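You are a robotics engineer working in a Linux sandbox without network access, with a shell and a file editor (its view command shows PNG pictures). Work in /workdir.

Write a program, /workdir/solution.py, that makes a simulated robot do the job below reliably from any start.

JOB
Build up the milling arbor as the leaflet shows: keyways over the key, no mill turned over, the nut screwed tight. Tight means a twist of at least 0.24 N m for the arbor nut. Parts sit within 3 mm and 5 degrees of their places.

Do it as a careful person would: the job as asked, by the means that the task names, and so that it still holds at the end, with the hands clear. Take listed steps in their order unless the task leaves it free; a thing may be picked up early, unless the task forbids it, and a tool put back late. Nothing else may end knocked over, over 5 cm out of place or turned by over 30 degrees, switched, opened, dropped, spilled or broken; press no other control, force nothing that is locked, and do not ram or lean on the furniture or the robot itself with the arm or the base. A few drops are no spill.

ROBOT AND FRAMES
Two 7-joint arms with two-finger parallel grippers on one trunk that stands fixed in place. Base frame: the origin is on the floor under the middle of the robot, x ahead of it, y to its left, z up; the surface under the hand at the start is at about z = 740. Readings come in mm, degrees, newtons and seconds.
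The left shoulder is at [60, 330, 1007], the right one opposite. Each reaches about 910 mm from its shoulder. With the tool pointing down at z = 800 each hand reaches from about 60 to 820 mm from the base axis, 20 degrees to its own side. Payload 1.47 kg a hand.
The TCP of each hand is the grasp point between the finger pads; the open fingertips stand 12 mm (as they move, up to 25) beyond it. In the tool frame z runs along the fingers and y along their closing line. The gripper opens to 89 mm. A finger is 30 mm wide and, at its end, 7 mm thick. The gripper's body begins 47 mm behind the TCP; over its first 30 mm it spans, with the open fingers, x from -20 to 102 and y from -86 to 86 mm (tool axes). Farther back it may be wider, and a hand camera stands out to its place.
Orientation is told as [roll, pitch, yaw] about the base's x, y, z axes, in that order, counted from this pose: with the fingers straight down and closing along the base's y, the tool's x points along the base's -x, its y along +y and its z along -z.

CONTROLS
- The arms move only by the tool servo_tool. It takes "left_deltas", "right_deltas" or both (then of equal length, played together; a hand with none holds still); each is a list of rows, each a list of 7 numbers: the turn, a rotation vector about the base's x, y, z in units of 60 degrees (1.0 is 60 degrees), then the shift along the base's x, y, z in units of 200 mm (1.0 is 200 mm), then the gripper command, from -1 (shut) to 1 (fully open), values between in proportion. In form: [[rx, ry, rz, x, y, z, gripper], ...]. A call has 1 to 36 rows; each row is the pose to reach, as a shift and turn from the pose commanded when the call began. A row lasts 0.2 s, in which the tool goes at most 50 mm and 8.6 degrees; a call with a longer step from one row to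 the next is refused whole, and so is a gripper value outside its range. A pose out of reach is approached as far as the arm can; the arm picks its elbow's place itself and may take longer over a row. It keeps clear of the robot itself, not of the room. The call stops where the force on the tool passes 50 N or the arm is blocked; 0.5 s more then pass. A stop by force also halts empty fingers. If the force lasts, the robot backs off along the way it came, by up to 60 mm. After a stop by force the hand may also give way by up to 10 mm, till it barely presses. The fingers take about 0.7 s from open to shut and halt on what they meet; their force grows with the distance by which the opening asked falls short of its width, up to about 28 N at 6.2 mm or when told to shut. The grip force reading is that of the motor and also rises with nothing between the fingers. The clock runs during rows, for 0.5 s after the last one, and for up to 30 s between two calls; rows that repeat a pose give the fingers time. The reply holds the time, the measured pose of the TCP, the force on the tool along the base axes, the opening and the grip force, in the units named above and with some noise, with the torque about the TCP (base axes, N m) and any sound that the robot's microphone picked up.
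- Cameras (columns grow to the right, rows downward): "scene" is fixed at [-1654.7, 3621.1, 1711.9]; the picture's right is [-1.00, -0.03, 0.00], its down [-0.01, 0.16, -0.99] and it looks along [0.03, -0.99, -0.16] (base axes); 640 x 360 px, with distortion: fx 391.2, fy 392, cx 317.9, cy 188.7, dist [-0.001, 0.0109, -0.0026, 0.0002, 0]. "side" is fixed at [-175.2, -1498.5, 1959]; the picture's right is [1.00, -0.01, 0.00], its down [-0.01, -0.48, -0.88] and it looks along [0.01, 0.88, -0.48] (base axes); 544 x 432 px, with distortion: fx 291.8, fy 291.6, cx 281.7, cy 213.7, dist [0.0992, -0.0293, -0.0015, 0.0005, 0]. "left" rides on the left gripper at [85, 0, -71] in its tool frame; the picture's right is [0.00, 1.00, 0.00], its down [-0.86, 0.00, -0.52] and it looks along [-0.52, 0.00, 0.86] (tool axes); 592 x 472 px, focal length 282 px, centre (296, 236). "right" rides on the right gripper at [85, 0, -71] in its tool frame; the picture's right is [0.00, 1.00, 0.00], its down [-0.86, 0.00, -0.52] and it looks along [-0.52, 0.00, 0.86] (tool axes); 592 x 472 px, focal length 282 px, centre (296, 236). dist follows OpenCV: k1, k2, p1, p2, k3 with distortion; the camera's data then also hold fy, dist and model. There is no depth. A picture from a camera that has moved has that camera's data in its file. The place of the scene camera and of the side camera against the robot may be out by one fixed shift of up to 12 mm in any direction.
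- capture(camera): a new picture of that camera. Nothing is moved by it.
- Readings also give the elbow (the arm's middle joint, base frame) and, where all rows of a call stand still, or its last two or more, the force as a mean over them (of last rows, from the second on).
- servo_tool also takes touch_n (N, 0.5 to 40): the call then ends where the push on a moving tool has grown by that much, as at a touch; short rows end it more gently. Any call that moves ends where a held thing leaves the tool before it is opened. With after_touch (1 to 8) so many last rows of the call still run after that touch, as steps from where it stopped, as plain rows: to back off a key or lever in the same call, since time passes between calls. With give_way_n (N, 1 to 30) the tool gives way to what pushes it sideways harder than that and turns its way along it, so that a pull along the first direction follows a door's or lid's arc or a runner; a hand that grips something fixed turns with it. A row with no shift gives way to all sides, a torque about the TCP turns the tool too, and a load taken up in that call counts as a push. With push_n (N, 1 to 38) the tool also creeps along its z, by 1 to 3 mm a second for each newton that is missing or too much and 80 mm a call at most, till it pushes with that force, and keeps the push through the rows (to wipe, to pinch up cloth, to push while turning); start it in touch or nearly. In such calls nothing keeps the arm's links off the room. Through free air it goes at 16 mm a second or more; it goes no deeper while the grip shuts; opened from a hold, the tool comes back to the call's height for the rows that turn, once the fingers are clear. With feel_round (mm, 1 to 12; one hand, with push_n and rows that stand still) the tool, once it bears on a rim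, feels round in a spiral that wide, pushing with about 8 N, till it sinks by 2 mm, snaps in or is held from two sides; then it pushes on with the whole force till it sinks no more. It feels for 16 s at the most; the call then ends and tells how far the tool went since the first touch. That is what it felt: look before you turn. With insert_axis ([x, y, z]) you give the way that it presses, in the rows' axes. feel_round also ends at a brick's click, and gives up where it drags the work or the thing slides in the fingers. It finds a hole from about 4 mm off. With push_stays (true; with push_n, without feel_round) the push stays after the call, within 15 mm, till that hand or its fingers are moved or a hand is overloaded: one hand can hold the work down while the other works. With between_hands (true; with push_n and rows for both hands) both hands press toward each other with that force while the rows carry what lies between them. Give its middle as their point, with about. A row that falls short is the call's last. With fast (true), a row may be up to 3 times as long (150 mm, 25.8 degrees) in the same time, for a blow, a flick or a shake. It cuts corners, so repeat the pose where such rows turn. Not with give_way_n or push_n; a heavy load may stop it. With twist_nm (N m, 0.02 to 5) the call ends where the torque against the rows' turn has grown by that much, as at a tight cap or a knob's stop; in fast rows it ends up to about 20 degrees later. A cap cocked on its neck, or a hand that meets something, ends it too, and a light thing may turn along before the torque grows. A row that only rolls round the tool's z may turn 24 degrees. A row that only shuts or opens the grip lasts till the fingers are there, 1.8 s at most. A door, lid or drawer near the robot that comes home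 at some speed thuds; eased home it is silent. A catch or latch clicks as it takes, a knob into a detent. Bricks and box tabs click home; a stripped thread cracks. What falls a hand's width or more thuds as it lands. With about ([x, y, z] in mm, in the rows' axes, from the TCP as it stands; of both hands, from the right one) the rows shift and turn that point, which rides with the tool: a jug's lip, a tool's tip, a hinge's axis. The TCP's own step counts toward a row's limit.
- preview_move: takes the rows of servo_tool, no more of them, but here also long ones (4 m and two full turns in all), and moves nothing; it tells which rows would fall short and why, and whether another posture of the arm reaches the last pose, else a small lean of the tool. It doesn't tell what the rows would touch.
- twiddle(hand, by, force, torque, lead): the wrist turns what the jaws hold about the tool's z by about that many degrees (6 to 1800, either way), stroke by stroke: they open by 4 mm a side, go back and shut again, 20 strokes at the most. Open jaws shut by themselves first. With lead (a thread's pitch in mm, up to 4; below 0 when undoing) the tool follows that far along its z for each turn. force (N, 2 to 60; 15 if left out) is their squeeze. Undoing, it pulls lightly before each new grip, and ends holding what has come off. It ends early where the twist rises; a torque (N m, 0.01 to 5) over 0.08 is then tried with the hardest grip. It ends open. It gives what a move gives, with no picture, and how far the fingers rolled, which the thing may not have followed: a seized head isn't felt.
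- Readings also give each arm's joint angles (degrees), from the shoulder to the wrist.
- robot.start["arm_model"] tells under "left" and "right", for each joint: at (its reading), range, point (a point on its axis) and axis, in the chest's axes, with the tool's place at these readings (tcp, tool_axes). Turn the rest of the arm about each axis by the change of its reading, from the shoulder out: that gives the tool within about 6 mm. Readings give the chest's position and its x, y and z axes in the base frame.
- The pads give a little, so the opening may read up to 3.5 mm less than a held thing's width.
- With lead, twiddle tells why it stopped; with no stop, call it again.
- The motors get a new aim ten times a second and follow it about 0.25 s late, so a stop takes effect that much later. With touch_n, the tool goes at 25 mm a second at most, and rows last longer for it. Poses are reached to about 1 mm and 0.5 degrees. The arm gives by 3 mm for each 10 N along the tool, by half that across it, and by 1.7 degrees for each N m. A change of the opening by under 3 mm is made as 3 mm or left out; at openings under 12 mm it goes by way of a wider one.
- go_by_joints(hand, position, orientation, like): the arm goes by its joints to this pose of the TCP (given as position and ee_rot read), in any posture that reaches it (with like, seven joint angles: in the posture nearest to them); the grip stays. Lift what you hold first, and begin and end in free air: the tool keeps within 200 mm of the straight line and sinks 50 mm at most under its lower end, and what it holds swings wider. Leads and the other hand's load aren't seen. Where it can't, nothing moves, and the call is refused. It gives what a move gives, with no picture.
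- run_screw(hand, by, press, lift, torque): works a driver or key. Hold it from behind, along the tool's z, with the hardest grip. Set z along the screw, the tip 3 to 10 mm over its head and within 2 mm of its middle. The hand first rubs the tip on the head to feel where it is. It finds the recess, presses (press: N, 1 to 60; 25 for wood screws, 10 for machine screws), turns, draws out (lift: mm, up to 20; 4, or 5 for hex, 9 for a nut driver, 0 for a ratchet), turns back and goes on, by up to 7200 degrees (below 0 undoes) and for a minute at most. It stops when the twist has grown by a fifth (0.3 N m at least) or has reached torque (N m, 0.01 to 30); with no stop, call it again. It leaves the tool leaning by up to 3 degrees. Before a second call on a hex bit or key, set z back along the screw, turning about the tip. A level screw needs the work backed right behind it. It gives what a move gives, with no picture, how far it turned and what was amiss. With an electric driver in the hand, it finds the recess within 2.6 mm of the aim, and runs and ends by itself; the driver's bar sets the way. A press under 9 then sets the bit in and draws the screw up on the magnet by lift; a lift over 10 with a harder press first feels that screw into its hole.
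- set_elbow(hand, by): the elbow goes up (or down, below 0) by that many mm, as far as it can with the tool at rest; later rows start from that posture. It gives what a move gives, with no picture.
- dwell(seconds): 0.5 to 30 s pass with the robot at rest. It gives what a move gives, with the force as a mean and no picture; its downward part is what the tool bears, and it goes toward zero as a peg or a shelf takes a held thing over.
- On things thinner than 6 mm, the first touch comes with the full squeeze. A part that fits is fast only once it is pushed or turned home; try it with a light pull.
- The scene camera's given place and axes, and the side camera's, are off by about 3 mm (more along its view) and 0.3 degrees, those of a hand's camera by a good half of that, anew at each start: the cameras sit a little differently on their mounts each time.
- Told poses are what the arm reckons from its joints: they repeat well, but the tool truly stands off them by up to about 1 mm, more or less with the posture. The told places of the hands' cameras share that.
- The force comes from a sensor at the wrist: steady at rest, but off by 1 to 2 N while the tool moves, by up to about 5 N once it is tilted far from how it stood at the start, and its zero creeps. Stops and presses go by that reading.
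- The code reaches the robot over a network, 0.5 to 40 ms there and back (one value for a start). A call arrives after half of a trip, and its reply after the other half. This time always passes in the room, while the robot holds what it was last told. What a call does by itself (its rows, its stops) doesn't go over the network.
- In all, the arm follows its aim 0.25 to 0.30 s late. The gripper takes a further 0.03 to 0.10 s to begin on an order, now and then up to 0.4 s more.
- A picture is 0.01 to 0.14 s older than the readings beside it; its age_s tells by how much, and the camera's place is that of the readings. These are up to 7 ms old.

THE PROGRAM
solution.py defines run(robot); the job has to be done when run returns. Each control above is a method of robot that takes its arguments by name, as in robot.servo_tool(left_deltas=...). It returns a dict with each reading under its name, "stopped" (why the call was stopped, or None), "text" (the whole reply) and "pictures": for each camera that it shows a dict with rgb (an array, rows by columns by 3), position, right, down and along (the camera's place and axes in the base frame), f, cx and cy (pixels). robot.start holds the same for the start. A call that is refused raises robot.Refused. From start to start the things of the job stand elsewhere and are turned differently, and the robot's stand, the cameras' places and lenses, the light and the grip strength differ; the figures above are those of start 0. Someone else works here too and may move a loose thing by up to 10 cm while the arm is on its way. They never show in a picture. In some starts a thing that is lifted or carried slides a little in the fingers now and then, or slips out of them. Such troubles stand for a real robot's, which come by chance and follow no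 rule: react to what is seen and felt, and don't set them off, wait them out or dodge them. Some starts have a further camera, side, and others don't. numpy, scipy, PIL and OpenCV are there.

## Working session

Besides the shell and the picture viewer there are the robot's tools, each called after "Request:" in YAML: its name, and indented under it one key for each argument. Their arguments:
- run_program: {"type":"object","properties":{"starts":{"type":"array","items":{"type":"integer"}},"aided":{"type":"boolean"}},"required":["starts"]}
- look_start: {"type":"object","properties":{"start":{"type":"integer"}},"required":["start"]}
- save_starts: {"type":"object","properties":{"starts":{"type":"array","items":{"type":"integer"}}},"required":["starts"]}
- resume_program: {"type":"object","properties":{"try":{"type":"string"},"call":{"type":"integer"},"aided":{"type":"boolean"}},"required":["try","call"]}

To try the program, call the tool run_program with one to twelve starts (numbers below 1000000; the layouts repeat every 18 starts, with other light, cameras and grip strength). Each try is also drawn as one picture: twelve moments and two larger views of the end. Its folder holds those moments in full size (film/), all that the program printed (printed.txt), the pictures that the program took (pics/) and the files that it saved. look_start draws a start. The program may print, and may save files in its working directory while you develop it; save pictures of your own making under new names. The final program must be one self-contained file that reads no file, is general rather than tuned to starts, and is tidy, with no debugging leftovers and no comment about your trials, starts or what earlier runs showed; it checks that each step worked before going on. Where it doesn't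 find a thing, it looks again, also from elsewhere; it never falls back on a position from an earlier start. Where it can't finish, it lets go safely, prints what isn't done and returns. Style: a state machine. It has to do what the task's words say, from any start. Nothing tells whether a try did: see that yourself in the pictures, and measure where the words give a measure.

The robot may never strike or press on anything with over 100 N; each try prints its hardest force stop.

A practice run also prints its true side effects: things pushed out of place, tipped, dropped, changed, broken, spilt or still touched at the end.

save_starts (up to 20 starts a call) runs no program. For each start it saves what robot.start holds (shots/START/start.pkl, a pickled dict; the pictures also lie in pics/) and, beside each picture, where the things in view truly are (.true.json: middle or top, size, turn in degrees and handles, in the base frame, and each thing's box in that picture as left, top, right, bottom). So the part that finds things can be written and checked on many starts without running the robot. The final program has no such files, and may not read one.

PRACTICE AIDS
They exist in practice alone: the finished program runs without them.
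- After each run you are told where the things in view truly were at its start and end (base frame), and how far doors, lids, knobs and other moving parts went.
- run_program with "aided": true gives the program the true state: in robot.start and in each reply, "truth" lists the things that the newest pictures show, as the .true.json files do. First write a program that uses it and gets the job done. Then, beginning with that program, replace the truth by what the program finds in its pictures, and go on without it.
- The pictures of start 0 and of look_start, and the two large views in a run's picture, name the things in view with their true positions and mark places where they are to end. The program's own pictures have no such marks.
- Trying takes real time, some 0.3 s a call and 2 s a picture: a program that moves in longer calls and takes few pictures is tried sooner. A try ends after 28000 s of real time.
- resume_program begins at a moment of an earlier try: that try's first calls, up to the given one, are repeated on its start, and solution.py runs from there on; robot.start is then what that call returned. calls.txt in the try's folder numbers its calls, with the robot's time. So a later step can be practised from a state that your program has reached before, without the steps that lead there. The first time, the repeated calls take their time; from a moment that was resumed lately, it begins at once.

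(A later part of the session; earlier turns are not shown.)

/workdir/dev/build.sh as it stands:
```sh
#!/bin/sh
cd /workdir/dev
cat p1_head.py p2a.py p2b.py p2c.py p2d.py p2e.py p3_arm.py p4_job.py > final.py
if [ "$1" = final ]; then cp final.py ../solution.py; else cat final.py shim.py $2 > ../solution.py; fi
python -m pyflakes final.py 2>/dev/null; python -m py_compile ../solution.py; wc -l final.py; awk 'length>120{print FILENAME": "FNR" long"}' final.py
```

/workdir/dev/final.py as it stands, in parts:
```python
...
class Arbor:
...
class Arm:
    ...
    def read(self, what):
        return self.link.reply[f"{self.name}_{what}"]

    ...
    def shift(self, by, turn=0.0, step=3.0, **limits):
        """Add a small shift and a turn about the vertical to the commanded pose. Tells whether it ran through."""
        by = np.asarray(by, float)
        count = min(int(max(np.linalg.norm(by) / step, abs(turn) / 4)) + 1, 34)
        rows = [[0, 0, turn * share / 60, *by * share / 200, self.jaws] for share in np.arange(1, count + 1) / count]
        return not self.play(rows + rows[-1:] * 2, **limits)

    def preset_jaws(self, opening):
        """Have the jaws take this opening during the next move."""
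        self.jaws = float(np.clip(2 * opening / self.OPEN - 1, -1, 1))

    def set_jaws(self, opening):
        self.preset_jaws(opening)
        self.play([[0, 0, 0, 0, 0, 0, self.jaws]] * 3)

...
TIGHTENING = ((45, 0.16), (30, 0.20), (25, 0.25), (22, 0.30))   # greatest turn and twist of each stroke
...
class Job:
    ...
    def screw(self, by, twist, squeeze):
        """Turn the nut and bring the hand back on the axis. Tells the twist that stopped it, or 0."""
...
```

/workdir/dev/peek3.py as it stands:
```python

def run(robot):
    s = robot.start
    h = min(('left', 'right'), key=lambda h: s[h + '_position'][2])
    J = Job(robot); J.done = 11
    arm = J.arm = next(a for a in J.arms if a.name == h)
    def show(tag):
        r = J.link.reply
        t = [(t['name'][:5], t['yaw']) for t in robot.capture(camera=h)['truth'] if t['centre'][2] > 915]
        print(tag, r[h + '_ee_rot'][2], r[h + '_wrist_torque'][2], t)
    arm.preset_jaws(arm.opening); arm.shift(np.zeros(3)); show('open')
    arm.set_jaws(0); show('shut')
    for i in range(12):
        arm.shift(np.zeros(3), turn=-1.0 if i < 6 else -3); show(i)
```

Request:
resume_program:
  try: "063_start1080"
  call: 497
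  aided: true

```text
start 1080: the program ran to its end; ended at 1199 s after 28 calls; force stops 0; side effects: ga nut is still touched; picture: runs/064_start1080/film.png
truly, at the start (base frame, mm): long collar middle [701.0, 177.0, 748.0], turned 25.0 degrees; side mill middle [718.0, -254.0, 745.0], turned -160.0 degrees; short collar middle [436.0, 153.0, 744.0], turned 65.0 degrees; slab mill middle [446.0, -62.0, 750.0], turned 153.0 degrees; short collar middle [498.0, 34.0, 744.0], turned -45.0 degrees; side mill middle [731.0, -168.0, 745.0], turned 152.0 degrees; long collar middle [507.0, 94.0, 748.0], turned -115.0 degrees; angle mill middle [652.0, -143.0, 745.0], turned -175.0 degrees; short collar middle [723.0, 7.0, 744.0], turned -46.0 degrees; running bush middle [645.0, -421.0, 751.0], turned -14.0 degrees; long collar middle [771.0, 322.0, 748.0], turned -4.0 degrees; arbor nut middle [602.0, 192.0, 747.0], turned -124.0 degrees
truly, at the end (base frame, mm): side mill middle [590.0, 0.0, 807.0], turned -91.0 degrees; slab mill middle [590.0, 0.0, 831.0], turned -90.0 degrees; side mill middle [590.0, 0.0, 855.0], turned -91.0 degrees; angle mill middle [590.0, 0.0, 881.0], turned -94.0 degrees; short collar middle [590.0, 0.0, 891.0], turned -93.0 degrees; running bush middle [590.0, 0.0, 907.0], turned -96.0 degrees; long collar middle [590.0, 0.0, 926.0], turned -95.0 degrees; arbor nut middle [590.0, 0.0, 941.0], turned 39.0 degrees; leaflet middle [881.0, -7.0, 873.0], turned -89.0 degrees
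open -148.6 -0.01 [('long ', -91.0), ('arbor', 43.0)]
shut -148.6 0.03 [('long ', -91.0), ('arbor', 43.0)]
0 -149.3 0.11 [('long ', -92.0), ('arbor', 43.0)]
1 -150.2 0.11 [('long ', -92.0), ('arbor', 42.0)]
2 -151.1 0.18 [('long ', -93.0), ('arbor', 42.0)]
3 -152.4 0.14 [('long ', -93.0), ('arbor', 41.0)]
4 -153.1 0.1 [('long ', -93.0), ('arbor', 41.0)]
5 -154.4 0.22 [('long ', -94.0), ('arbor', 41.0)]
6 -157.1 0.16 [('long ', -94.0), ('arbor', 40.0)]
7 -160.3 0.17 [('long ', -94.0), ('arbor', 40.0)]
8 -163.1 0.13 [('long ', -95.0), ('arbor', 40.0)]
9 -166.3 0.12 [('long ', -95.0), ('arbor', 39.0)]
10 -169.3 0.2 [('long ', -95.0), ('arbor', 39.0)]
11 -172.2 0.17 [('long ', -95.0), ('arbor', 39.0)]
```

```bash
cd /workdir; python - <<'EOF'
s=open('dev/peek3.py').read()
s=s[:s.index('    for i in range(12)')]+'''    for tw in (0.2, 0.24, 0.26, 0.28, 0.32, 0.4, 0.5):
        ran = arm.shift(np.zeros(3), turn=-11.9, twist_nm=tw); show(f'{tw} {(J.link.reply["stopped"] or "ran through")[:90]}')
'''
open('dev/peek3.py','w').write(s)
EOF
cd dev; cat final.py peek3.py > ../solution.py; grep -h "twidd" ../runs/05[0-3]*/log.txt | grep "'force': 60" | sed -E "s/.*'torque': ([0-9.]+).*\['fingers rolled: ([0-9.-]+)', '([^']*)'(.*)/\1 \2 \4/" | cut -c1-110 | awk '{k=$1; r=$2; $1="";$2=""; key=k" |"$0; n[key]++; s[key]+=r} END{for(k in n) print k, "n="n[k], "mean roll", s[k]/n[k]}' | sort
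```

```text
(no output)
```

Request:
resume_program:
  try: "063_start1080"
  call: 497
  aided: true

```text
start 1080: the program ran to its end; ended at 1193 s after 18 calls; force stops 0; side effects: ga nut is still touched; picture: runs/065_start1080/film.png
truly, at the start (base frame, mm): long collar middle [701.0, 177.0, 748.0], turned 25.0 degrees; side mill middle [718.0, -254.0, 745.0], turned -160.0 degrees; short collar middle [436.0, 153.0, 744.0], turned 65.0 degrees; slab mill middle [446.0, -62.0, 750.0], turned 153.0 degrees; short collar middle [498.0, 34.0, 744.0], turned -45.0 degrees; side mill middle [731.0, -168.0, 745.0], turned 152.0 degrees; long collar middle [507.0, 94.0, 748.0], turned -115.0 degrees; angle mill middle [652.0, -143.0, 745.0], turned -175.0 degrees; short collar middle [723.0, 7.0, 744.0], turned -46.0 degrees; running bush middle [645.0, -421.0, 751.0], turned -14.0 degrees; long collar middle [771.0, 322.0, 748.0], turned -4.0 degrees; arbor nut middle [602.0, 192.0, 747.0], turned -124.0 degrees
truly, at the end (base frame, mm): side mill middle [590.0, 0.0, 807.0], turned -91.0 degrees; slab mill middle [590.0, 0.0, 831.0], turned -90.0 degrees; side mill middle [590.0, 0.0, 855.0], turned -91.0 degrees; angle mill middle [590.0, 0.0, 881.0], turned -93.0 degrees; running bush middle [590.0, 0.0, 907.0], turned -94.0 degrees; long collar middle [590.0, 0.0, 926.0], turned -93.0 degrees; arbor nut middle [590.0, 0.0, 941.0], turned 42.0 degrees; leaflet middle [881.0, -7.0, 873.0], turned -89.0 degrees
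open -148.6 -0.01 [('long ', -91.0), ('arbor', 43.0)]
shut -148.6 0.03 [('long ', -91.0), ('arbor', 43.0)]
0.2 stopped in row 3 (right hand): the torque grew by the amount asked; the commanded pose is  -150.8 -0.15 [('long ', -91.0), ('arbor', 43.0)]
0.24 stopped in row 2 (right hand): the torque grew by the amount asked; the commanded pose is  -152.1 -0.2 [('long ', -91.0), ('arbor', 43.0)]
0.26 stopped in row 2 (right hand): the torque grew by the amount asked; the commanded pose is  -153.0 -0.15 [('long ', -91.0), ('arbor', 43.0)]
0.28 stopped in row 2 (right hand): the torque grew by the amount asked; the commanded pose is  -154.1 -0.15 [('long ', -91.0), ('arbor', 43.0)]
0.32 stopped in row 3 (right hand): the torque grew by the amount asked; the commanded pose is  -155.5 -0.16 [('long ', -91.0), ('arbor', 43.0)]
0.4 ran through -167.1 0.21 [('long ', -92.0), ('arbor', 42.0)]
0.5 ran through -178.8 0.17 [('long ', -93.0), ('arbor', 42.0)]
```

```bash
cd /workdir; ls dev/*.md dev/*.txt 2>/dev/null; python - <<'EOF'
import glob,re,collections
R=collections.defaultdict(list)
for f in sorted(glob.glob('runs/*/log.txt')):
    for l in open(f):
        if 'twidd' in l and 'rolled' in l:
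            m=re.search(r"'by': (-?[\d.]+).*'force': ([\d.]+), 'torque': ([\d.]+)",l); r=re.search(r"rolled: (-?[\d.]+)",l); s=re.search(r"stopped: ([^']*)",l)
            if m: R[(int(f[5:8])//10,float(m[2]),float(m[3]),re.sub(r'[\d.]+ N m','X',s[1])[:70] if s else None)].append((float(m[1]),float(r[1]),(re.search(r'([\d.]+) N m',s[1]) or [0,''])[1] if s else ''))
for k in sorted(R,key=str):
    if k[2]>0.1: print(k,len(R[k]),[(int(b),c) if c else int(b) for a,b,c in R[k]][:16])
EOF
grep -l "twiddle\|twist" runs/*/printed.txt | head
```

```text
(0, 15.0, 0.4, 'it turns too hard, or the strokes slip, at about X') 4 [(610, '0.36'), (626, '0.39'), (610, '0.37'), (609, '0.37')]
(0, 15.0, 0.4, 'the twist at the wrist rose to the torque asked for') 2 [610, 195]
(0, 15.0, 0.4, None) 10 [720, 720, 720, 720, 720, 720, 720, 720, 720, 720]
(1, 15.0, 0.26, None) 1 [120]
(1, 15.0, 0.29, None) 1 [120]
(1, 15.0, 0.32, 'the twist at the wrist rose to the torque asked for') 6 [47, 31, 31, 30, 1, 47]
(1, 15.0, 0.32, None) 1 [120]
(1, 15.0, 0.4, 'it turns too hard, or the strokes slip, at about X') 5 [(625, '0.36'), (599, '0.37'), (625, '0.36'), (655, '0.38'), (609, '0.39')]
(1, 15.0, 0.4, 'the twist at the wrist rose to the torque asked for') 8 [610, 732, 620, 610, 609, 609, 215, 642]
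(1, 15.0, 0.4, None) 28 [540, 900, 540, 900, 540, 900, 540, 900, 540, 900, 540, 900, 540, 900, 540, 900]
(2, 60.0, 0.25, None) 2 [12, 12]
(2, 60.0, 0.26, None) 2 [12, 12]
(2, 60.0, 0.28, None) 2 [12, 12]
(2, 60.0, 0.3, 'the twist at the wrist rose to the torque asked for') 9 [46, 41, 30, 36, 47, 37, 47, 46, 56]
(2, 60.0, 0.3, None) 2 [70, 70]
(3, 60.0, 0.28, 'the twist at the wrist rose to the torque asked for') 3 [0, 0, 0]
(3, 60.0, 0.3, 'the twist at the wrist rose to the torque asked for') 6 [47, 40, 47, 37, 46, 47]
(3, 60.0, 0.3, None) 3 [70, 70, 70]
(6, 60.0, 0.16, 'the twist at the wrist rose to the torque asked for') 1 [24]
(6, 60.0, 0.2, 'the twist at the wrist rose to the torque asked for') 1 [1]
(6, 60.0, 0.25, 'the twist at the wrist rose to the torque asked for') 1 [1]
(6, 60.0, 0.3, None) 1 [22]
runs/010_start2/printed.txt
runs/013_start40/printed.txt
runs/017_start46/printed.txt
runs/018_start46/printed.txt
runs/038_start1027/printed.txt
runs/041_start1027/printed.txt
runs/061_start1080/printed.txt
```

```bash
cd /workdir; for r in 010_start2 013_start40 017_start46 018_start46 038_start1027 041_start1027; do echo "== $r"; cut -c1-260 runs/$r/printed.txt | head -22; done; ls -d runs/03[6-9]* runs/04[0-5]* | sed 's/runs.//' | tr '\n' ' ' | cut -c1-900
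```

```text
== 010_start2
[('angle', 881.0, -90.0), ('short', 891.0, -91.0), ('runni', 907.0, -90.0), ('long ', 926.0, -90.0), ('arbor', 943.0, -178.0)]
{'by': 1000, 'torque': 0.32} ['fingers rolled: 609.0', 'strokes: 6', 'stopped: the twist at the wrist rose to the torque asked for'] [590.3, -0.1, 958.9] [0.2, -0.4, 116.8]
[('angle', 881.0, -91.0), ('short', 891.0, -91.0), ('runni', 907.0, -90.0), ('long ', 926.0, -90.0), ('arbor', 941.0, -73.0)]
[0.24, -0.13, -0.08] [0.2, -0.4, 116.7]
-1 0.13 116.3 | -1 0.17 115.3 | -1 0.14 114.2 | -1 0.19 113.4 | -1 0.14 112.4 | -1 0.17 111.3 | -1 0.19 110.5 | 1 -0.08 110.9 | 1 -0.13 111.8 | 1 -0.11 112.7 | 1 -0.23 113.6 | 1 -0.06 114.6 | 1 -0.14 115.8 | 1 -0.08 116.8 | 1 -0.13 117.6 | 1 -0.12 118.7 | 1 -0
== 013_start40
[('angle', -89.0), ('short', -88.0), ('runni', -86.0), ('long ', -88.0), ('arbor', 36.0)]
15 {'by': 450, 'torque': 0.05} 42s None ['fingers rolled: 450.0', 'strokes: 5'] [589.5, -249.2, 961.1] [-0.5, -0.1, 98.9]
    [('angle', -89.0), ('short', -88.0), ('runni', -86.0), ('long ', -88.0), ('arbor', -54.0)]
['stopped', 'text', 'time_s', 'chest position', 'chest axes', 'fingers rolled', 'strokes', 'truth', 'pictures']
15 {'by': 720, 'torque': 0.05} 33s the twist at the wrist rose to the torque asked for ['fingers rolled: 97.0', 'strokes: 4', 'stopped: the twist at the wrist rose to the torque asked for'] [589.8, -249.6, 960.9] [-0.2, 0.7, -132.1]
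    [('angle', -89.0), ('short', -88.0), ('runni', -86.0), ('long ', -88.0), ('arbor', -165.0)]
15 {'by': 360, 'torque': 0.2} 14s the twist at the wrist rose to the torque asked for ['fingers rolled: 27.0', 'strokes: 2', 'stopped: the twist at the wrist rose to the torque asked for'] [589.7, -249.3, 961.3] [0.3, 0.9, -107.2]
    [('angle', -90.0), ('short', -89.0), ('runni', -87.0), ('long ', -89.0), ('arbor', 161.0)]
15 {'by': 360, 'torque': 0.26} 12s the twist at the wrist rose to the torque asked for ['fingers rolled: 1.0', 'strokes: 2', 'stopped: the twist at the wrist rose to the torque asked for'] [589.6, -249.7, 961.2] [0.2, 0.9, -115.1]
    [('angle', -90.0), ('short', -89.0), ('runni', -88.0), ('long ', -90.0), ('arbor', 154.0)]
15 {'by': 360, 'torque': 0.32} 13s the twist at the wrist rose to the torque asked for ['fingers rolled: 1.0', 'strokes: 2', 'stopped: the twist at the wrist rose to the torque asked for'] [589.7, -249.5, 961.2] [0.1, 0.9, -131.6]
    [('angle', -91.0), ('short', -90.0), ('runni', -89.0), ('long ', -91.0), ('arbor', 142.0)]
15 {'by': 360, 'torque': 0.36} 28s the twist at the wrist rose to the torque asked for ['fingers rolled: 202.0', 'strokes: 4', 'stopped: the twist at the wrist rose to the torque asked for'] [589.9, -249.6, 960.6] [-0.3, 0.8, 177.6]
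    [('angle', -93.0), ('short', -93.0), ('runni', -92.0), ('long ', -95.0), ('arbor', 137.0)]
15 {'by': 360, 'torque': 0.4} 33s None ['fingers rolled: 360.0', 'strokes: 4'] [589.9, -249.9, 958.1] [-0.2, 0.7, 178.7]
    [('angle', -94.0), ('short', -95.0), ('runni', -95.0), ('long ', -99.0), ('arbor', 132.0)]
== 017_start46
[('short', -90.0, 0), ('runni', -89.0, 0), ('long ', -90.0, 0), ('arbor', 45.0, 0)]
(0, 0, 0) 0 -1 {} [590.8, 101.3, 958.9] 157.0 [2.2, 1.4, -0.3] [-0.1, 0.26, 0.01] 32.0 27.9 
(0, 0, 0) -60 -1 {'twist_nm': 0.2} [590.8, 101.4, 958.7] 122.0 [1.9, 1.0, -0.4] [-0.19, 0.33, -0.07] 32.0 28.2 stopped in row 13 (left hand): the torque grew by the amount asked; th
[('short', -92.0, 0), ('runni', -92.0, 0), ('long ', -93.0, 0), ('arbor', 10.0, 0)]
(0, 0, 0) 0 0.1 {} [590.8, 101.3, 958.7] 122.1 [2.0, 0.8, -0.5] [-0.13, 0.28, 0.0] 48.9 0.1 
(0, 0, 0) 0 -1 {} [590.8, 101.4, 958.8] 122.1 [1.8, 0.8, -0.4] [-0.09, 0.25, 0.01] 32.0 28.0 
(0, 0, 0) -60 -1 {'twist_nm': 0.25} [590.8, 101.4, 958.7] 116.4 [3.2, 0.6, -0.5] [-0.12, 0.31, -0.14] 32.0 27.9 stopped in row 3 (left hand): the torque grew by the amount asked; the
[('short', -92.0, 0), ('runni', -92.0, 0), ('long ', -93.0, 0), ('arbor', 4.0, 0)]
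(0, 0, 0) 0 0.1 {} [590.8, 101.4, 958.7] 116.4 [2.0, 0.7, -0.4] [-0.11, 0.28, 0.0] 48.9 0.1 
(0, 0, 0) 0 -1 {} [590.8, 101.4, 958.8] 116.5 [3.2, 0.5, -0.4] [-0.21, 0.52, 0.03] 32.0 28.0 
(0, 0, 0) -60 -1 {'twist_nm': 0.3} [590.8, 101.8, 958.8] 98.9 [3.1, 0.6, -0.6] [-0.12, 0.54, -0.05] 31.7 28.6 stopped in row 7 (left hand): the torque grew by the amount asked; the
[('short', -94.0, 0), ('runni', -94.0, 0), ('long ', -95.0, 0), ('arbor', -1.0, 0)]
(0, 0, 0) 0 0.1 {} [590.8, 101.8, 958.8] 99.5 [2.0, 0.6, -0.5] [-0.11, 0.29, 0.0] 48.4 0.1 
(0, 0, 0) 0 -1 {} [590.8, 101.8, 958.9] 99.5 [2.9, 0.6, -0.4] [-0.16, 0.57, 0.0] 31.7 27.5 
(0, 0, 0) -60 -1 {'twist_nm': 0.35} [590.7, 102.3, 958.7] 83.8 [2.6, 0.7, -0.4] [-0.04, 0.45, -0.1] 31.7 28.0 stopped in row 6 (left hand): the torque grew by the amount asked; the
[('short', -94.0, 0), ('runni', -95.0, 0), ('long ', -96.0, 0), ('arbor', -2.0, 0)]
(0, 0, 0) 0 0.1 {} [590.7, 102.3, 958.7] 84.3 [2.3, 0.8, -0.7] [-0.13, 0.33, 0.0] 48.4 0.0 
(0, 0, 0) 0 -1 {} [590.7, 102.3, 958.7] 84.3 [3.7, 0.1, -0.6] [-0.17, 0.31, -0.02] 31.7 27.6 
== 018_start46
[('runni', -89.0), ('long ', -90.0), ('arbor', 45.0)]
{'by': 70, 'torque': 0.34} 8s 70.0 2 None [590.7, 101.4, 958.7] [('runni', -93.0), ('long ', -93.0), ('arbor', -2.0)]
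{'by': 12, 'torque': 0.31} 13s 0.0 2 the twist at the wrist rose to the torque asked for [590.9, 101.6, 958.9] [('runni', -93.0), ('long ', -94.0), ('arbor', -3.0)]
{'by': 12, 'torque': 0.31} 14s 12.0 2 None [591.0, 101.8, 958.8] [('runni', -94.0), ('long ', -95.0), ('arbor', -5.0)]
{'by': 12, 'torque': 0.28} 13s 0.0 2 the twist at the wrist rose to the torque asked for [591.2, 101.9, 958.7] [('runni', -94.0), ('long ', -95.0), ('arbor', -5.0)]
== 038_start1027
left [589.8 150.2 960.5] an881:-88 sh891:-89 ru907:-87 lo926:-87 ar943:62
720 0.06 15 ['fingers rolled: 397.0', 'strokes: 5', 'stopped: the twist at the wrist rose to the torque asked for'] [589.8 150.7 958. ] an881:-88 sh891:-89 ru907:-87 lo926:-87 ar941:6
70 0.3 60 ['fingers rolled: 47.0', 'strokes: 2', 'stopped: the twist at the wrist rose to the torque asked for'] [590.  150.7 957.9] an881:-90 sh891:-91 ru907:-90 lo926:-89 ar941:-33
12 0.28 60 ['fingers rolled: 1.0', 'strokes: 2', 'stopped: the twist at the wrist rose to the torque asked for'] [590.1 150.6 958. ] an881:-90 sh891:-91 ru907:-90 lo926:-89 ar941:-34
12 0.26 60 ['fingers rolled: 1.0', 'strokes: 2', 'stopped: the twist at the wrist rose to the torque asked for'] [590.2 150.6 957.9] an881:-90 sh891:-90 ru907:-90 lo926:-89 ar941:-33
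12 0.25 60 ['fingers rolled: 1.0', 'strokes: 2', 'stopped: the twist at the wrist rose to the torque asked for'] [589.8 150.8 957.9] an881:-90 sh891:-91 ru907:-90 lo926:-90 ar941:-34
540 0.06 15 ['fingers rolled: 0.0', 'strokes: 2', 'stopped: the twist at the wrist rose to the torque asked for'] [590.2 150.6 957.7] an881:-90 sh891:-91 ru907:-90 lo926:-89 ar941:-30
70 0.3 60 ['fingers rolled: 22.0', 'strokes: 2', 'stopped: the twist at the wrist rose to the torque asked for'] [590.3 150.4 957.7] an881:-91 sh891:-91 ru907:-91 lo926:-90 ar941:-39
12 0.28 60 ['fingers rolled: 1.0', 'strokes: 2', 'stopped: the twist at the wrist rose to the torque asked for'] [590.  150.7 957.6] an881:-91 sh891:-92 ru907:-91 lo926:-91 ar941:-40
== 041_start1027
left [590.  150.1 958.3] an881:-92 ru907:-92 lo926:-92 ar941:-40
['time_s: 865.0', 'left_position: [590.0, 150.1, 958.3]', 'left_ee_rot: [-0.1, -0.1, 118.2]', 'left_force: [0.4, -0.7, -0.1]', 'left_mean force: [0.36, -0.72, -0.11]', 'left_wrist_torque: [0.12, 0.06, 0.0]', 'left_gripper_width: 47.6', 'left_finger_force: 0.0'
12 0.28 60 ['fingers rolled: 1.0', 'strokes: 2', 'stopped: the twist at the wrist rose to the torque asked for'] [590.3 150.3 958.6] an881:-92 ru907:-93 lo926:-92 ar941:-41
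12 0.26 60 ['fingers rolled: 12.0', 'strokes: 2'] [590.4 150.2 958.5] an881:-92 ru907:-93 lo926:-93 ar941:-39
30 0.26 60 ['fingers rolled: 1.0', 'strokes: 2', 'stopped: the twist at the wrist rose to the torque asked for'] [590.4 150.2 958.3] an881:-92 ru907:-93 lo926:-93 ar941:-39
30 0.28 60 ['fingers rolled: 2.0', 'strokes: 2', 'stopped: the twist at the wrist rose to the torque asked for'] [590.6 149.9 958.2] an881:-92 ru907:-93 lo926:-93 ar941:-39
036_start1012 036_start1013 036_start1014 036_start1015 036_start1016 036_start1017 036_start1018 036_start1019 036_start1020 036_start1021 036_start1022 036_start1023 037_start1024 037_start1025 037_start1026 037_start1027 037_start1028 037_start1029 037_start1030 037_start1031 037_start1032 037_start1033 037_start1034 037_start1035 038_start1027 039_start1027 040_start1027 041_start1027 042_start1027 043_start1027 044_start1027 045_start1002 
```

```bash
cd /workdir; cat > dev/peek3.py <<'EOF'

def run(robot):
    s = robot.start
    h = min(('left', 'right'), key=lambda h: s[h + '_position'][2])
    J = Job(robot); J.done = 11
    arm = J.arm = next(a for a in J.arms if a.name == h); arm.arbor_xy = np.array([590.42, 0.39]); J.arbor = Arbor(arm.arbor_xy, 180.0)
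    def show(tag):
        r = J.link.reply
        t = [(t['name'][:5], t['yaw']) for t in robot.capture(camera=h)['truth'] if t['centre'][2] > 915]
        print(tag, r[h + '_ee_rot'][2], r[h + '_wrist_torque'][2], r[h + '_finger_force'], t)
    arm.preset_jaws(arm.opening); show('open')
    for by, tw in TIGHTENING: show((tw, J.screw(by, tw, 60)))
    for tw in (0.24, 0.27, 0.30, 0.34):
        arm.set_jaws(0); z = arm.read('wrist_torque')[2]
        ran = arm.shift(np.zeros(3), turn=-11.9, twist_nm=tw); show(f'{tw} zero {z} ran {ran}')
        arm.set_jaws(46)
    show(J.screw(300, 0.6, 60))
EOF
cd dev; cat final.py peek3.py > ../solution.py
```

```text
(no output)
```

Request:
resume_program:
  try: "063_start1080"
  call: 489
  aided: true

```text
start 1080: the program ran to its end; ended at 1221 s after 32 calls; force stops 0; side effects: none; picture: runs/066_start1080/film.png
truly, at the start (base frame, mm): long collar middle [701.0, 177.0, 748.0], turned 25.0 degrees; side mill middle [718.0, -254.0, 745.0], turned -160.0 degrees; short collar middle [436.0, 153.0, 744.0], turned 65.0 degrees; slab mill middle [446.0, -62.0, 750.0], turned 153.0 degrees; short collar middle [498.0, 34.0, 744.0], turned -45.0 degrees; side mill middle [731.0, -168.0, 745.0], turned 152.0 degrees; long collar middle [507.0, 94.0, 748.0], turned -115.0 degrees; angle mill middle [652.0, -143.0, 745.0], turned -175.0 degrees; short collar middle [723.0, 7.0, 744.0], turned -46.0 degrees; running bush middle [645.0, -421.0, 751.0], turned -14.0 degrees; long collar middle [771.0, 322.0, 748.0], turned -4.0 degrees; arbor nut middle [602.0, 192.0, 747.0], turned -124.0 degrees
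truly, at the end (base frame, mm): side mill middle [590.0, 0.0, 807.0], turned -91.0 degrees; slab mill middle [590.0, 0.0, 831.0], turned -90.0 degrees; side mill middle [590.0, 0.0, 855.0], turned -91.0 degrees; angle mill middle [590.0, 0.0, 881.0], turned -94.0 degrees; short collar middle [590.0, 0.0, 891.0], turned -92.0 degrees; running bush middle [590.0, 0.0, 907.0], turned -95.0 degrees; long collar middle [590.0, 0.0, 926.0], turned -93.0 degrees; arbor nut middle [590.0, 0.0, 941.0], turned 36.0 degrees; leaflet middle [881.0, -7.0, 873.0], turned -89.0 degrees
open -147.9 -0.02 0.2 [('long ', -87.0), ('arbor', 94.0)]
(0.16, 0.16) -148.0 -0.02 0.0 [('long ', -89.0), ('arbor', 66.0)]
(0.2, 0.2) -148.0 -0.01 0.1 [('long ', -89.0), ('arbor', 56.0)]
(0.25, 0.25) -148.2 -0.01 0.0 [('long ', -89.0), ('arbor', 50.0)]
(0.3, 0.3) -148.2 -0.02 0.1 [('long ', -89.0), ('arbor', 44.0)]
0.24 zero 0.1 ran False -149.8 -0.2 28.1 [('long ', -89.0), ('arbor', 44.0)]
0.27 zero 0.08 ran False -152.2 -0.19 27.6 [('long ', -90.0), ('arbor', 43.0)]
0.3 zero -0.02 ran False -153.6 -0.15 27.5 [('long ', -90.0), ('arbor', 43.0)]
0.34 zero 0.03 ran False -155.8 -0.2 27.6 [('long ', -90.0), ('arbor', 43.0)]
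0.0 -155.0 -0.02 0.1 [('long ', -93.0), ('arbor', 36.0)]
```

```bash
cd /workdir; sh dev/build.sh final; md5sum solution.py; diff dev/old/final_060.py solution.py; df -h . | tail -1
```

```text
1555 final.py
a666459dae27b19d7ae20ebc798a0e2b  solution.py
28c28
<     hand: int = 1               # -1 where the teeth point the other way round
---
>     hand: int = 1               # -1 for the underside, where any teeth point the other way round
39c39
<               ANGLE: replace(ANGLE, face=24.0, hand=-1)}
---
>               ANGLE: replace(ANGLE, face=24.0, hand=-1), NUT: replace(NUT, face=12.4, hand=-1)}
232a233,236
> def round_edges(kind):
>     return circle(kind.bore) if kind.teeth else joined(circle(kind.bore), rim(kind))
> 
> 
245,246d248
<     bore = circle(kind.bore)
<     round_edges = bore if kind.teeth else joined(bore, rim(kind))
248,250c250,256
<     coarse = view.edge(spots[:, :, None, None] + scale * round_edges[0], round_edges[1]).mean(-1)
<     peaks = coarse == ndimage.maximum_filter(coarse, 5)
<     sides = [kind, UNDERSIDES[kind]] if kind.teeth and keyway is None else [kind]
---
>     sides = [kind, UNDERSIDES[kind]] if kind in UNDERSIDES and keyway is None else [kind]
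> 
>     def rough_places(side):
>         points, normals = round_edges(side)
>         coarse = view.edge(spots[:, :, None, None] + scale * points, normals).mean(-1)
>         peaks = coarse == ndimage.maximum_filter(coarse, 5)
>         return spots[peaks][np.argsort(-coarse[peaks])[:3]]
253c259
<         faces = [settle_face(view, side, start, keyway, scale) for side in sides for start in starts]
---
>         faces = [settle_face(view, side, start, keyway, scale) for side in sides for start in starts(side)]
256,257c262,263
<     face = best(spots[peaks][np.argsort(-coarse[peaks])[:3]])
<     return best([at(face.xy, near[2])]) if len(sides) > 1 else face
---
>     face = best(rough_places)
>     return best(lambda side: [at(face.xy, near[2])]) if len(sides) > 1 else face
265,266c271
<     bore, outer = circle(kind.bore, 22, 18, 324), rim(kind)
<     edges = circle(kind.bore) if kind.teeth else joined(circle(kind.bore), outer)
---
>     bore, outer, edges = circle(kind.bore, 22, 18, 324), rim(kind), round_edges(kind)
268,269c273,274
<     if kind is NUT:
<         return Face(np.array([x, y]), size, 0.0, seen(edges, x, y, size), False)
---
>     if kind.name == NUT.name:
>         return Face(np.array([x, y]), size, 0.0, seen(edges, x, y, size), kind.hand < 0)
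930a936
> FIRST_TURN = 90.0           # of the nut, before the fingers let go of it
1020c1026
<         return arm.outward(self.arbor.xy) + 180 if self.kind is NUT else self.keyway_goal - keyway
---
>         return arm.outward(self.arbor.xy) + 180 + FIRST_TURN if self.kind is NUT else self.keyway_goal - keyway
1125a1132,1133
>         if self.arm.opening < NUT.diameter - 3:
>             raise Slipped("the fingers have lost it")
1313c1321
<         """Pass a mill that lay upside down to the other hand, which takes it from the far side."""
---
>         """Pass a part that lay upside down to the other hand, which takes it from the far side."""
1483,1485c1491,1494
<         """Set the nut on the thread."""
<         self.arm.go(*self.aim(TIP + 6), 0)
<         self.arm.shift(-14 * UP, step=1.5, touch_n=4)
---
>         """Turn the nut onto the thread under a light push, and try with a light pull whether it has caught."""
>         arm = self.arm
>         arm.go(*self.aim(TIP + 6), 0)
>         arm.shift(-14 * UP, step=1.5, touch_n=4)
1487a1497,1501
>         arm.shift(np.zeros(3), turn=-FIRST_TURN, push_n=5)
>         bottom = self.bottom
>         arm.shift(14 * UP, step=1, touch_n=9)
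>         if self.bottom > bottom + 3:
>             raise Stuck("it has not caught the thread")
/dev/vda        252G  4.5G   77G   6% /
```

Request:
run_program:
  starts: [1084,1085,1086,1087,1088,1089,1090,1091,1092,1093,1094,1095]

```text
start 1084: the program ran to its end; ended at 1096 s after 526 calls; force stops 0; side effects: none; picture: runs/067_start1084/film.png
truly, at the start (base frame, mm): long collar middle [739.0, -255.0, 748.0], turned 141.0 degrees; side mill middle [506.0, -374.0, 745.0], turned -138.0 degrees; short collar middle [634.0, -98.0, 744.0], turned 133.0 degrees; slab mill middle [675.0, -277.0, 750.0], turned 165.0 degrees; short collar middle [745.0, -159.0, 744.0], turned -116.0 degrees; side mill middle [577.0, -544.0, 745.0], turned -42.0 degrees; long collar middle [620.0, 165.0, 748.0], turned 99.0 degrees; angle mill middle [758.0, -470.0, 745.0], turned 168.0 degrees; short collar middle [511.0, 113.0, 744.0], turned 174.0 degrees; running bush middle [689.0, -347.0, 751.0], turned 55.0 degrees; long collar middle [455.0, 77.0, 748.0], turned -24.0 degrees; arbor nut middle [662.0, 44.0, 747.0], turned 27.0 degrees
truly, at the end (base frame, mm): side mill middle [590.0, -250.0, 807.0], turned -91.0 degrees; slab mill middle [590.0, -250.0, 831.0], turned -93.0 degrees; side mill middle [590.0, -250.0, 855.0], turned -93.0 degrees; long collar middle [590.0, -250.0, 926.0], turned -91.0 degrees; angle mill middle [590.0, -250.0, 881.0], turned -91.0 degrees; running bush middle [590.0, -250.0, 907.0], turned -90.0 degrees; arbor nut middle [590.0, -250.0, 941.0], turned -124.0 degrees
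long collar: the right hand lost its load
long collar: the right hand lost its load
short collar: the right hand lost its load
short collar: it is not where it was seen
long collar: the right hand lost its load
The arbor is built up and its nut is tightened with 0.25 N m.

start 1085: the program ran to its end; ended at 949 s after 421 calls; force stops 0; side effects: none; picture: runs/067_start1085/film.png
truly, at the start (base frame, mm): long collar middle [495.0, 417.0, 748.0], turned 16.0 degrees; side mill middle [519.0, 14.0, 745.0], turned 9.0 degrees; short collar middle [520.0, 135.0, 744.0], turned 82.0 degrees; slab mill middle [494.0, -213.0, 750.0], turned 81.0 degrees; short collar middle [757.0, 94.0, 744.0], turned -113.0 degrees; side mill middle [734.0, -82.0, 745.0], turned -151.0 degrees; long collar middle [703.0, 237.0, 748.0], turned -35.0 degrees; angle mill middle [489.0, -102.0, 745.0], turned -136.0 degrees; short collar middle [731.0, 163.0, 744.0], turned -49.0 degrees; running bush middle [656.0, -203.0, 751.0], turned 102.0 degrees; long collar middle [509.0, 206.0, 748.0], turned -30.0 degrees; arbor nut middle [707.0, 307.0, 747.0], turned -2.0 degrees
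truly, at the end (base frame, mm): long collar middle [640.0, 0.0, 926.0], turned -89.0 degrees; side mill middle [640.0, 0.0, 807.0], turned -90.0 degrees; slab mill middle [640.0, 0.0, 831.0], turned -91.0 degrees; side mill middle [640.0, 0.0, 855.0], turned -92.0 degrees; angle mill middle [640.0, 0.0, 881.0], turned -91.0 degrees; running bush middle [640.0, 0.0, 907.0], turned -88.0 degrees; arbor nut middle [640.0, 0.0, 941.0], turned 175.0 degrees
short collar: it is not where it was seen
The arbor is built up and its nut is tightened with 0.30 N m.

start 1086: the program ran to its end; ended at 1143 s after 430 calls; force stops 0; side effects: none; picture: runs/067_start1086/film.png
truly, at the start (base frame, mm): long collar middle [687.0, 107.0, 748.0], turned 86.0 degrees; side mill middle [680.0, -123.0, 745.0], turned 87.0 degrees; short collar middle [701.0, 258.0, 744.0], turned -55.0 degrees; slab mill middle [570.0, -133.0, 750.0], turned 100.0 degrees; short collar middle [657.0, 315.0, 744.0], turned -100.0 degrees; side mill middle [604.0, -1.0, 745.0], turned -5.0 degrees; long collar middle [594.0, 425.0, 748.0], turned 89.0 degrees; angle mill middle [566.0, 253.0, 745.0], turned 115.0 degrees; short collar middle [492.0, 491.0, 744.0], turned -123.0 degrees; running bush middle [379.0, -94.0, 751.0], turned 133.0 degrees; long collar middle [429.0, 274.0, 748.0], turned 139.0 degrees; arbor nut middle [437.0, 547.0, 747.0], turned 155.0 degrees
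truly, at the end (base frame, mm): long collar middle [590.0, 150.0, 926.0], turned -97.0 degrees; side mill middle [590.0, 150.0, 855.0], turned -90.0 degrees; slab mill middle [590.0, 150.0, 831.0], turned -90.0 degrees; side mill middle [590.0, 150.0, 807.0], turned -90.0 degrees; angle mill middle [590.0, 150.0, 881.0], turned -93.0 degrees; running bush middle [590.0, 150.0, 907.0], turned -95.0 degrees; arbor nut middle [590.0, 150.0, 941.0], turned -23.0 degrees; cover nut middle [570.0, -530.0, 747.0], turned 90.0 degrees; wear plate middle [560.0, -660.0, 759.0], turned -90.0 degrees; cover nut middle [640.0, -530.0, 747.0], turned 90.0 degrees; plate rest middle [560.0, -660.0, 748.0], turned -90.0 degrees
The arbor is built up and its nut is tightened with 0.30 N m.

start 1087: the program ran to its end; ended at 997 s after 430 calls; force stops 0; side effects: none; picture: runs/067_start1087/film.png
truly, at the start (base frame, mm): long collar middle [719.0, 228.0, 748.0], turned -154.0 degrees; side mill middle [769.0, 55.0, 745.0], turned 87.0 degrees; short collar middle [788.0, 439.0, 744.0], turned -121.0 degrees; slab mill middle [619.0, -218.0, 750.0], turned 153.0 degrees; short collar middle [567.0, 288.0, 744.0], turned 4.0 degrees; side mill middle [603.0, -23.0, 745.0], turned 108.0 degrees; long collar middle [600.0, 342.0, 748.0], turned 169.0 degrees; angle mill middle [501.0, -76.0, 745.0], turned 86.0 degrees; short collar middle [637.0, 259.0, 744.0], turned -1.0 degrees; running bush middle [759.0, -91.0, 751.0], turned 145.0 degrees; long collar middle [694.0, 298.0, 748.0], turned -138.0 degrees; arbor nut middle [679.0, 431.0, 747.0], turned -154.0 degrees
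truly, at the end (base frame, mm): side mill middle [640.0, 100.0, 855.0], turned -93.0 degrees; short collar middle [640.0, 100.0, 891.0], turned -90.0 degrees; slab mill middle [640.0, 100.0, 831.0], turned -93.0 degrees; side mill middle [640.0, 100.0, 807.0], turned -88.0 degrees; long collar middle [640.0, 100.0, 926.0], turned -92.0 degrees; angle mill middle [640.0, 100.0, 881.0], turned -92.0 degrees; running bush middle [640.0, 100.0, 907.0], turned -92.0 degrees; arbor nut middle [640.0, 100.0, 941.0], turned 26.0 degrees; cover nut middle [620.0, -580.0, 747.0], turned 90.0 degrees
side mill: it is not where it was seen
The arbor is built up and its nut is tightened with 0.25 N m.

start 1088: the program ran to its end; ended at 994 s after 441 calls; force stops 0; side effects: none; picture: runs/067_start1088/film.png
truly, at the start (base frame, mm): long collar middle [553.0, -49.0, 748.0], turned 132.0 degrees; side mill middle [617.0, -255.0, 745.0], turned 57.0 degrees; short collar middle [605.0, 199.0, 744.0], turned 38.0 degrees; slab mill middle [729.0, 30.0, 750.0], turned -88.0 degrees; short collar middle [520.0, 298.0, 744.0], turned 67.0 degrees; side mill middle [716.0, -91.0, 745.0], turned 101.0 degrees; long collar middle [653.0, -46.0, 748.0], turned -105.0 degrees; angle mill middle [500.0, 109.0, 745.0], turned -35.0 degrees; short collar middle [695.0, 153.0, 744.0], turned -137.0 degrees; running bush middle [564.0, -125.0, 751.0], turned -15.0 degrees; long collar middle [684.0, 240.0, 748.0], turned -116.0 degrees; arbor nut middle [565.0, 384.0, 747.0], turned 64.0 degrees
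truly, at the end (base frame, mm): long collar middle [590.0, 50.0, 926.0], turned -89.0 degrees; side mill middle [590.0, 50.0, 855.0], turned -90.0 degrees; short collar middle [590.0, 50.0, 891.0], turned -89.0 degrees; slab mill middle [590.0, 50.0, 831.0], turned -91.0 degrees; side mill middle [590.0, 50.0, 807.0], turned -90.0 degrees; angle mill middle [590.0, 50.0, 881.0], turned -92.0 degrees; running bush middle [590.0, 50.0, 907.0], turned -91.0 degrees; arbor nut middle [590.0, 50.0, 941.0], turned -112.0 degrees; cover nut middle [570.0, -630.0, 747.0], turned 90.0 degrees
short collar: it is not where it was seen
The arbor is built up and its nut is tightened with 0.30 N m.

start 1089: the program ran to its end; ended at 966 s after 388 calls; force stops 0; side effects: none; picture: runs/067_start1089/film.png
truly, at the start (base frame, mm): long collar middle [605.0, 176.0, 748.0], turned 138.0 degrees; side mill middle [457.0, -97.0, 745.0], turned -141.0 degrees; short collar middle [638.0, 394.0, 744.0], turned -154.0 degrees; slab mill middle [747.0, -144.0, 750.0], turned -96.0 degrees; short collar middle [505.0, 115.0, 744.0], turned 60.0 degrees; side mill middle [436.0, 65.0, 745.0], turned 114.0 degrees; long collar middle [465.0, 385.0, 748.0], turned 163.0 degrees; angle mill middle [610.0, -90.0, 745.0], turned -88.0 degrees; short collar middle [664.0, 217.0, 744.0], turned 57.0 degrees; running bush middle [520.0, -297.0, 751.0], turned 85.0 degrees; long collar middle [676.0, 100.0, 748.0], turned -147.0 degrees; arbor nut middle [594.0, 288.0, 747.0], turned -39.0 degrees
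truly, at the end (base frame, mm): side mill middle [590.0, 50.0, 855.0], turned -92.0 degrees; slab mill middle [590.0, 50.0, 831.0], turned -92.0 degrees; short collar middle [590.0, 50.0, 891.0], turned -90.0 degrees; side mill middle [590.0, 50.0, 807.0], turned -91.0 degrees; angle mill middle [590.0, 50.0, 881.0], turned -92.0 degrees; running bush middle [590.0, 50.0, 907.0], turned -89.0 degrees; long collar middle [590.0, 50.0, 926.0], turned -90.0 degrees; arbor nut middle [590.0, 50.0, 941.0], turned 136.0 degrees; cover nut middle [570.0, -630.0, 747.0], turned 90.0 degrees
The arbor is built up and its nut is tightened with 0.30 N m.

start 1090: the program ran to its end; ended at 949 s after 425 calls; force stops 0; side effects: none; picture: runs/067_start1090/film.png
truly, at the start (base frame, mm): long collar middle [546.0, 414.0, 748.0], turned -55.0 degrees; side mill middle [664.0, 183.0, 745.0], turned 18.0 degrees; short collar middle [633.0, 328.0, 744.0], turned 70.0 degrees; slab mill middle [632.0, -271.0, 750.0], turned -13.0 degrees; short collar middle [541.0, 311.0, 744.0], turned -18.0 degrees; side mill middle [570.0, -115.0, 745.0], turned -67.0 degrees; long collar middle [639.0, 483.0, 748.0], turned -126.0 degrees; angle mill middle [653.0, -154.0, 745.0], turned -164.0 degrees; short collar middle [682.0, 110.0, 744.0], turned 119.0 degrees; running bush middle [770.0, -149.0, 751.0], turned 3.0 degrees; long collar middle [446.0, 237.0, 748.0], turned 47.0 degrees; arbor nut middle [554.0, 207.0, 747.0], turned 7.0 degrees
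truly, at the end (base frame, mm): side mill middle [590.0, 100.0, 855.0], turned -92.0 degrees; slab mill middle [590.0, 100.0, 831.0], turned -92.0 degrees; side mill middle [590.0, 100.0, 807.0], turned -91.0 degrees; long collar middle [590.0, 100.0, 926.0], turned -92.0 degrees; angle mill middle [590.0, 100.0, 881.0], turned -91.0 degrees; short collar middle [590.0, 100.0, 891.0], turned -89.0 degrees; running bush middle [590.0, 100.0, 907.0], turned -91.0 degrees; arbor nut middle [590.0, 100.0, 941.0], turned 102.0 degrees; cover nut middle [570.0, -580.0, 747.0], turned 90.0 degrees
angle mill: the right hand lost its load
The arbor is built up and its nut is tightened with 0.25 N m.

start 1091: the program ran to its end; ended at 940 s after 411 calls; force stops 0; side effects: none; picture: runs/067_start1091/film.png
truly, at the start (base frame, mm): long collar middle [686.0, 9.0, 748.0], turned -53.0 degrees; side mill middle [766.0, -61.0, 745.0], turned -63.0 degrees; short collar middle [587.0, 460.0, 744.0], turned 24.0 degrees; slab mill middle [629.0, -174.0, 750.0], turned -69.0 degrees; short collar middle [692.0, 351.0, 744.0], turned 123.0 degrees; side mill middle [559.0, -304.0, 745.0], turned -26.0 degrees; long collar middle [562.0, 151.0, 748.0], turned -125.0 degrees; angle mill middle [613.0, -8.0, 745.0], turned -8.0 degrees; short collar middle [600.0, 297.0, 744.0], turned 107.0 degrees; running bush middle [405.0, -88.0, 751.0], turned 160.0 degrees; long collar middle [628.0, 230.0, 748.0], turned -139.0 degrees; arbor nut middle [597.0, 370.0, 747.0], turned -88.0 degrees
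truly, at the end (base frame, mm): side mill middle [640.0, 100.0, 855.0], turned -90.0 degrees; short collar middle [640.0, 100.0, 891.0], turned -89.0 degrees; slab mill middle [640.0, 100.0, 831.0], turned -90.0 degrees; side mill middle [640.0, 100.0, 807.0], turned -90.0 degrees; long collar middle [640.0, 100.0, 926.0], turned -92.0 degrees; angle mill middle [640.0, 100.0, 881.0], turned -92.0 degrees; running bush middle [640.0, 100.0, 907.0], turned -91.0 degrees; arbor nut middle [640.0, 100.0, 941.0], turned 87.0 degrees; cover nut middle [620.0, -580.0, 747.0], turned 90.0 degrees
The arbor is built up and its nut is tightened with 0.25 N m.

start 1092: the program ran to its end; ended at 886 s after 370 calls; force stops 0; side effects: none; picture: runs/067_start1092/film.png
truly, at the start (base frame, mm): long collar middle [654.0, 338.0, 748.0], turned -99.0 degrees; side mill middle [555.0, 66.0, 745.0], turned 17.0 degrees; short collar middle [713.0, 228.0, 744.0], turned -14.0 degrees; slab mill middle [709.0, -7.0, 750.0], turned 151.0 degrees; short collar middle [709.0, 311.0, 744.0], turned -177.0 degrees; side mill middle [505.0, -216.0, 745.0], turned 178.0 degrees; long collar middle [499.0, 255.0, 748.0], turned 11.0 degrees; angle mill middle [561.0, -121.0, 745.0], turned -16.0 degrees; short collar middle [478.0, 364.0, 744.0], turned -143.0 degrees; running bush middle [691.0, -243.0, 751.0], turned 69.0 degrees; long collar middle [679.0, 415.0, 748.0], turned -142.0 degrees; arbor nut middle [607.0, 255.0, 747.0], turned -100.0 degrees
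truly, at the end (base frame, mm): side mill middle [640.0, 100.0, 855.0], turned -90.0 degrees; slab mill middle [640.0, 100.0, 831.0], turned -91.0 degrees; side mill middle [640.0, 100.0, 807.0], turned -90.0 degrees; angle mill middle [640.0, 100.0, 881.0], turned -92.0 degrees; running bush middle [640.0, 100.0, 907.0], turned -89.0 degrees; long collar middle [640.0, 100.0, 926.0], turned -91.0 degrees; arbor nut middle [640.0, 100.0, 941.0], turned 69.0 degrees; cover nut middle [620.0, -580.0, 747.0], turned 90.0 degrees
The arbor is built up and its nut is tightened with 0.25 N m.

start 1093: the program ran to its end; ended at 904 s after 380 calls; force stops 0; side effects: none; picture: runs/067_start1093/film.png
truly, at the start (base frame, mm): long collar middle [417.0, 58.0, 748.0], turned -11.0 degrees; side mill middle [483.0, -52.0, 745.0], turned -145.0 degrees; short collar middle [634.0, 314.0, 744.0], turned 46.0 degrees; slab mill middle [477.0, 172.0, 750.0], turned -156.0 degrees; short collar middle [488.0, 247.0, 744.0], turned 70.0 degrees; side mill middle [686.0, -167.0, 745.0], turned -155.0 degrees; long collar middle [674.0, 122.0, 748.0], turned -10.0 degrees; angle mill middle [620.0, -85.0, 745.0], turned -173.0 degrees; short collar middle [444.0, 508.0, 744.0], turned 93.0 degrees; running bush middle [522.0, 88.0, 751.0], turned -158.0 degrees; long collar middle [591.0, 483.0, 748.0], turned 70.0 degrees; arbor nut middle [565.0, 394.0, 747.0], turned -6.0 degrees
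truly, at the end (base frame, mm): long collar middle [590.0, 150.0, 794.0], turned -91.0 degrees; side mill middle [590.0, 150.0, 807.0], turned -91.0 degrees; slab mill middle [590.0, 150.0, 831.0], turned -91.0 degrees; side mill middle [590.0, 150.0, 855.0], turned -90.0 degrees; long collar middle [590.0, 150.0, 926.0], turned -90.0 degrees; angle mill middle [590.0, 150.0, 881.0], turned -92.0 degrees; short collar middle [590.0, 150.0, 891.0], turned -90.0 degrees; running bush middle [590.0, 150.0, 907.0], turned -90.0 degrees; arbor nut middle [590.0, 150.0, 941.0], turned -176.0 degrees; cover nut middle [570.0, -530.0, 747.0], turned 90.0 degrees; wear plate middle [560.0, -660.0, 759.0], turned -90.0 degrees; cover nut middle [640.0, -530.0, 747.0], turned 90.0 degrees; plate rest middle [560.0, -660.0, 748.0], turned -90.0 degrees
The arbor is built up and its nut is tightened with 0.30 N m.

start 1094: the program ran to its end; ended at 998 s after 452 calls; force stops 0; side effects: none; picture: runs/067_start1094/film.png
truly, at the start (base frame, mm): long collar middle [713.0, 281.0, 748.0], turned 139.0 degrees; side mill middle [556.0, -431.0, 745.0], turned -22.0 degrees; short collar middle [730.0, 131.0, 744.0], turned -30.0 degrees; slab mill middle [717.0, -412.0, 750.0], turned -163.0 degrees; short collar middle [671.0, 19.0, 744.0], turned -101.0 degrees; side mill middle [376.0, -250.0, 745.0], turned 108.0 degrees; long collar middle [688.0, -44.0, 748.0], turned 172.0 degrees; angle mill middle [596.0, -221.0, 745.0], turned -99.0 degrees; short collar middle [588.0, 65.0, 744.0], turned 36.0 degrees; running bush middle [500.0, -181.0, 751.0], turned -36.0 degrees; long collar middle [378.0, 244.0, 748.0], turned 39.0 degrees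; arbor nut middle [468.0, -31.0, 747.0], turned -152.0 degrees
truly, at the end (base frame, mm): side mill middle [590.0, -50.0, 855.0], turned -91.0 degrees; short collar middle [590.0, -50.0, 891.0], turned -89.0 degrees; slab mill middle [590.0, -50.0, 831.0], turned -90.0 degrees; side mill middle [590.0, -50.0, 807.0], turned -89.0 degrees; long collar middle [590.0, -50.0, 926.0], turned -89.0 degrees; angle mill middle [590.0, -50.0, 881.0], turned -91.0 degrees; running bush middle [590.0, -50.0, 907.0], turned -88.0 degrees; arbor nut middle [590.0, -50.0, 941.0], turned -14.0 degrees
long collar: the left hand lost its load
short collar: the left hand lost its load
The arbor is built up and its nut is tightened with 0.30 N m.

start 1095: the program ran to its end; ended at 1000 s after 443 calls; force stops 0; side effects: none; picture: runs/067_start1095/film.png
truly, at the start (base frame, mm): long collar middle [357.0, 216.0, 748.0], turned -130.0 degrees; side mill middle [437.0, 176.0, 745.0], turned 3.0 degrees; short collar middle [465.0, 43.0, 744.0], turned 1.0 degrees; slab mill middle [668.0, 37.0, 750.0], turned 88.0 degrees; short collar middle [585.0, 367.0, 744.0], turned -93.0 degrees; side mill middle [702.0, -45.0, 745.0], turned -28.0 degrees; long collar middle [587.0, 118.0, 748.0], turned -157.0 degrees; angle mill middle [418.0, -86.0, 745.0], turned -29.0 degrees; short collar middle [587.0, -147.0, 744.0], turned 71.0 degrees; running bush middle [639.0, -351.0, 751.0], turned -26.0 degrees; long collar middle [641.0, 148.0, 748.0], turned 103.0 degrees; arbor nut middle [728.0, 64.0, 747.0], turned -49.0 degrees
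truly, at the end (base frame, mm): long collar middle [590.0, 0.0, 926.0], turned -92.0 degrees; side mill middle [590.0, 0.0, 807.0], turned -90.0 degrees; slab mill middle [590.0, 0.0, 831.0], turned -93.0 degrees; side mill middle [590.0, 0.0, 855.0], turned -91.0 degrees; angle mill middle [590.0, 0.0, 881.0], turned -91.0 degrees; running bush middle [590.0, 0.0, 907.0], turned -90.0 degrees; arbor nut middle [590.0, 0.0, 941.0], turned 167.0 degrees
angle mill: it does not go down the arbor
The arbor is built up and its nut is tightened with 0.25 N m.
```

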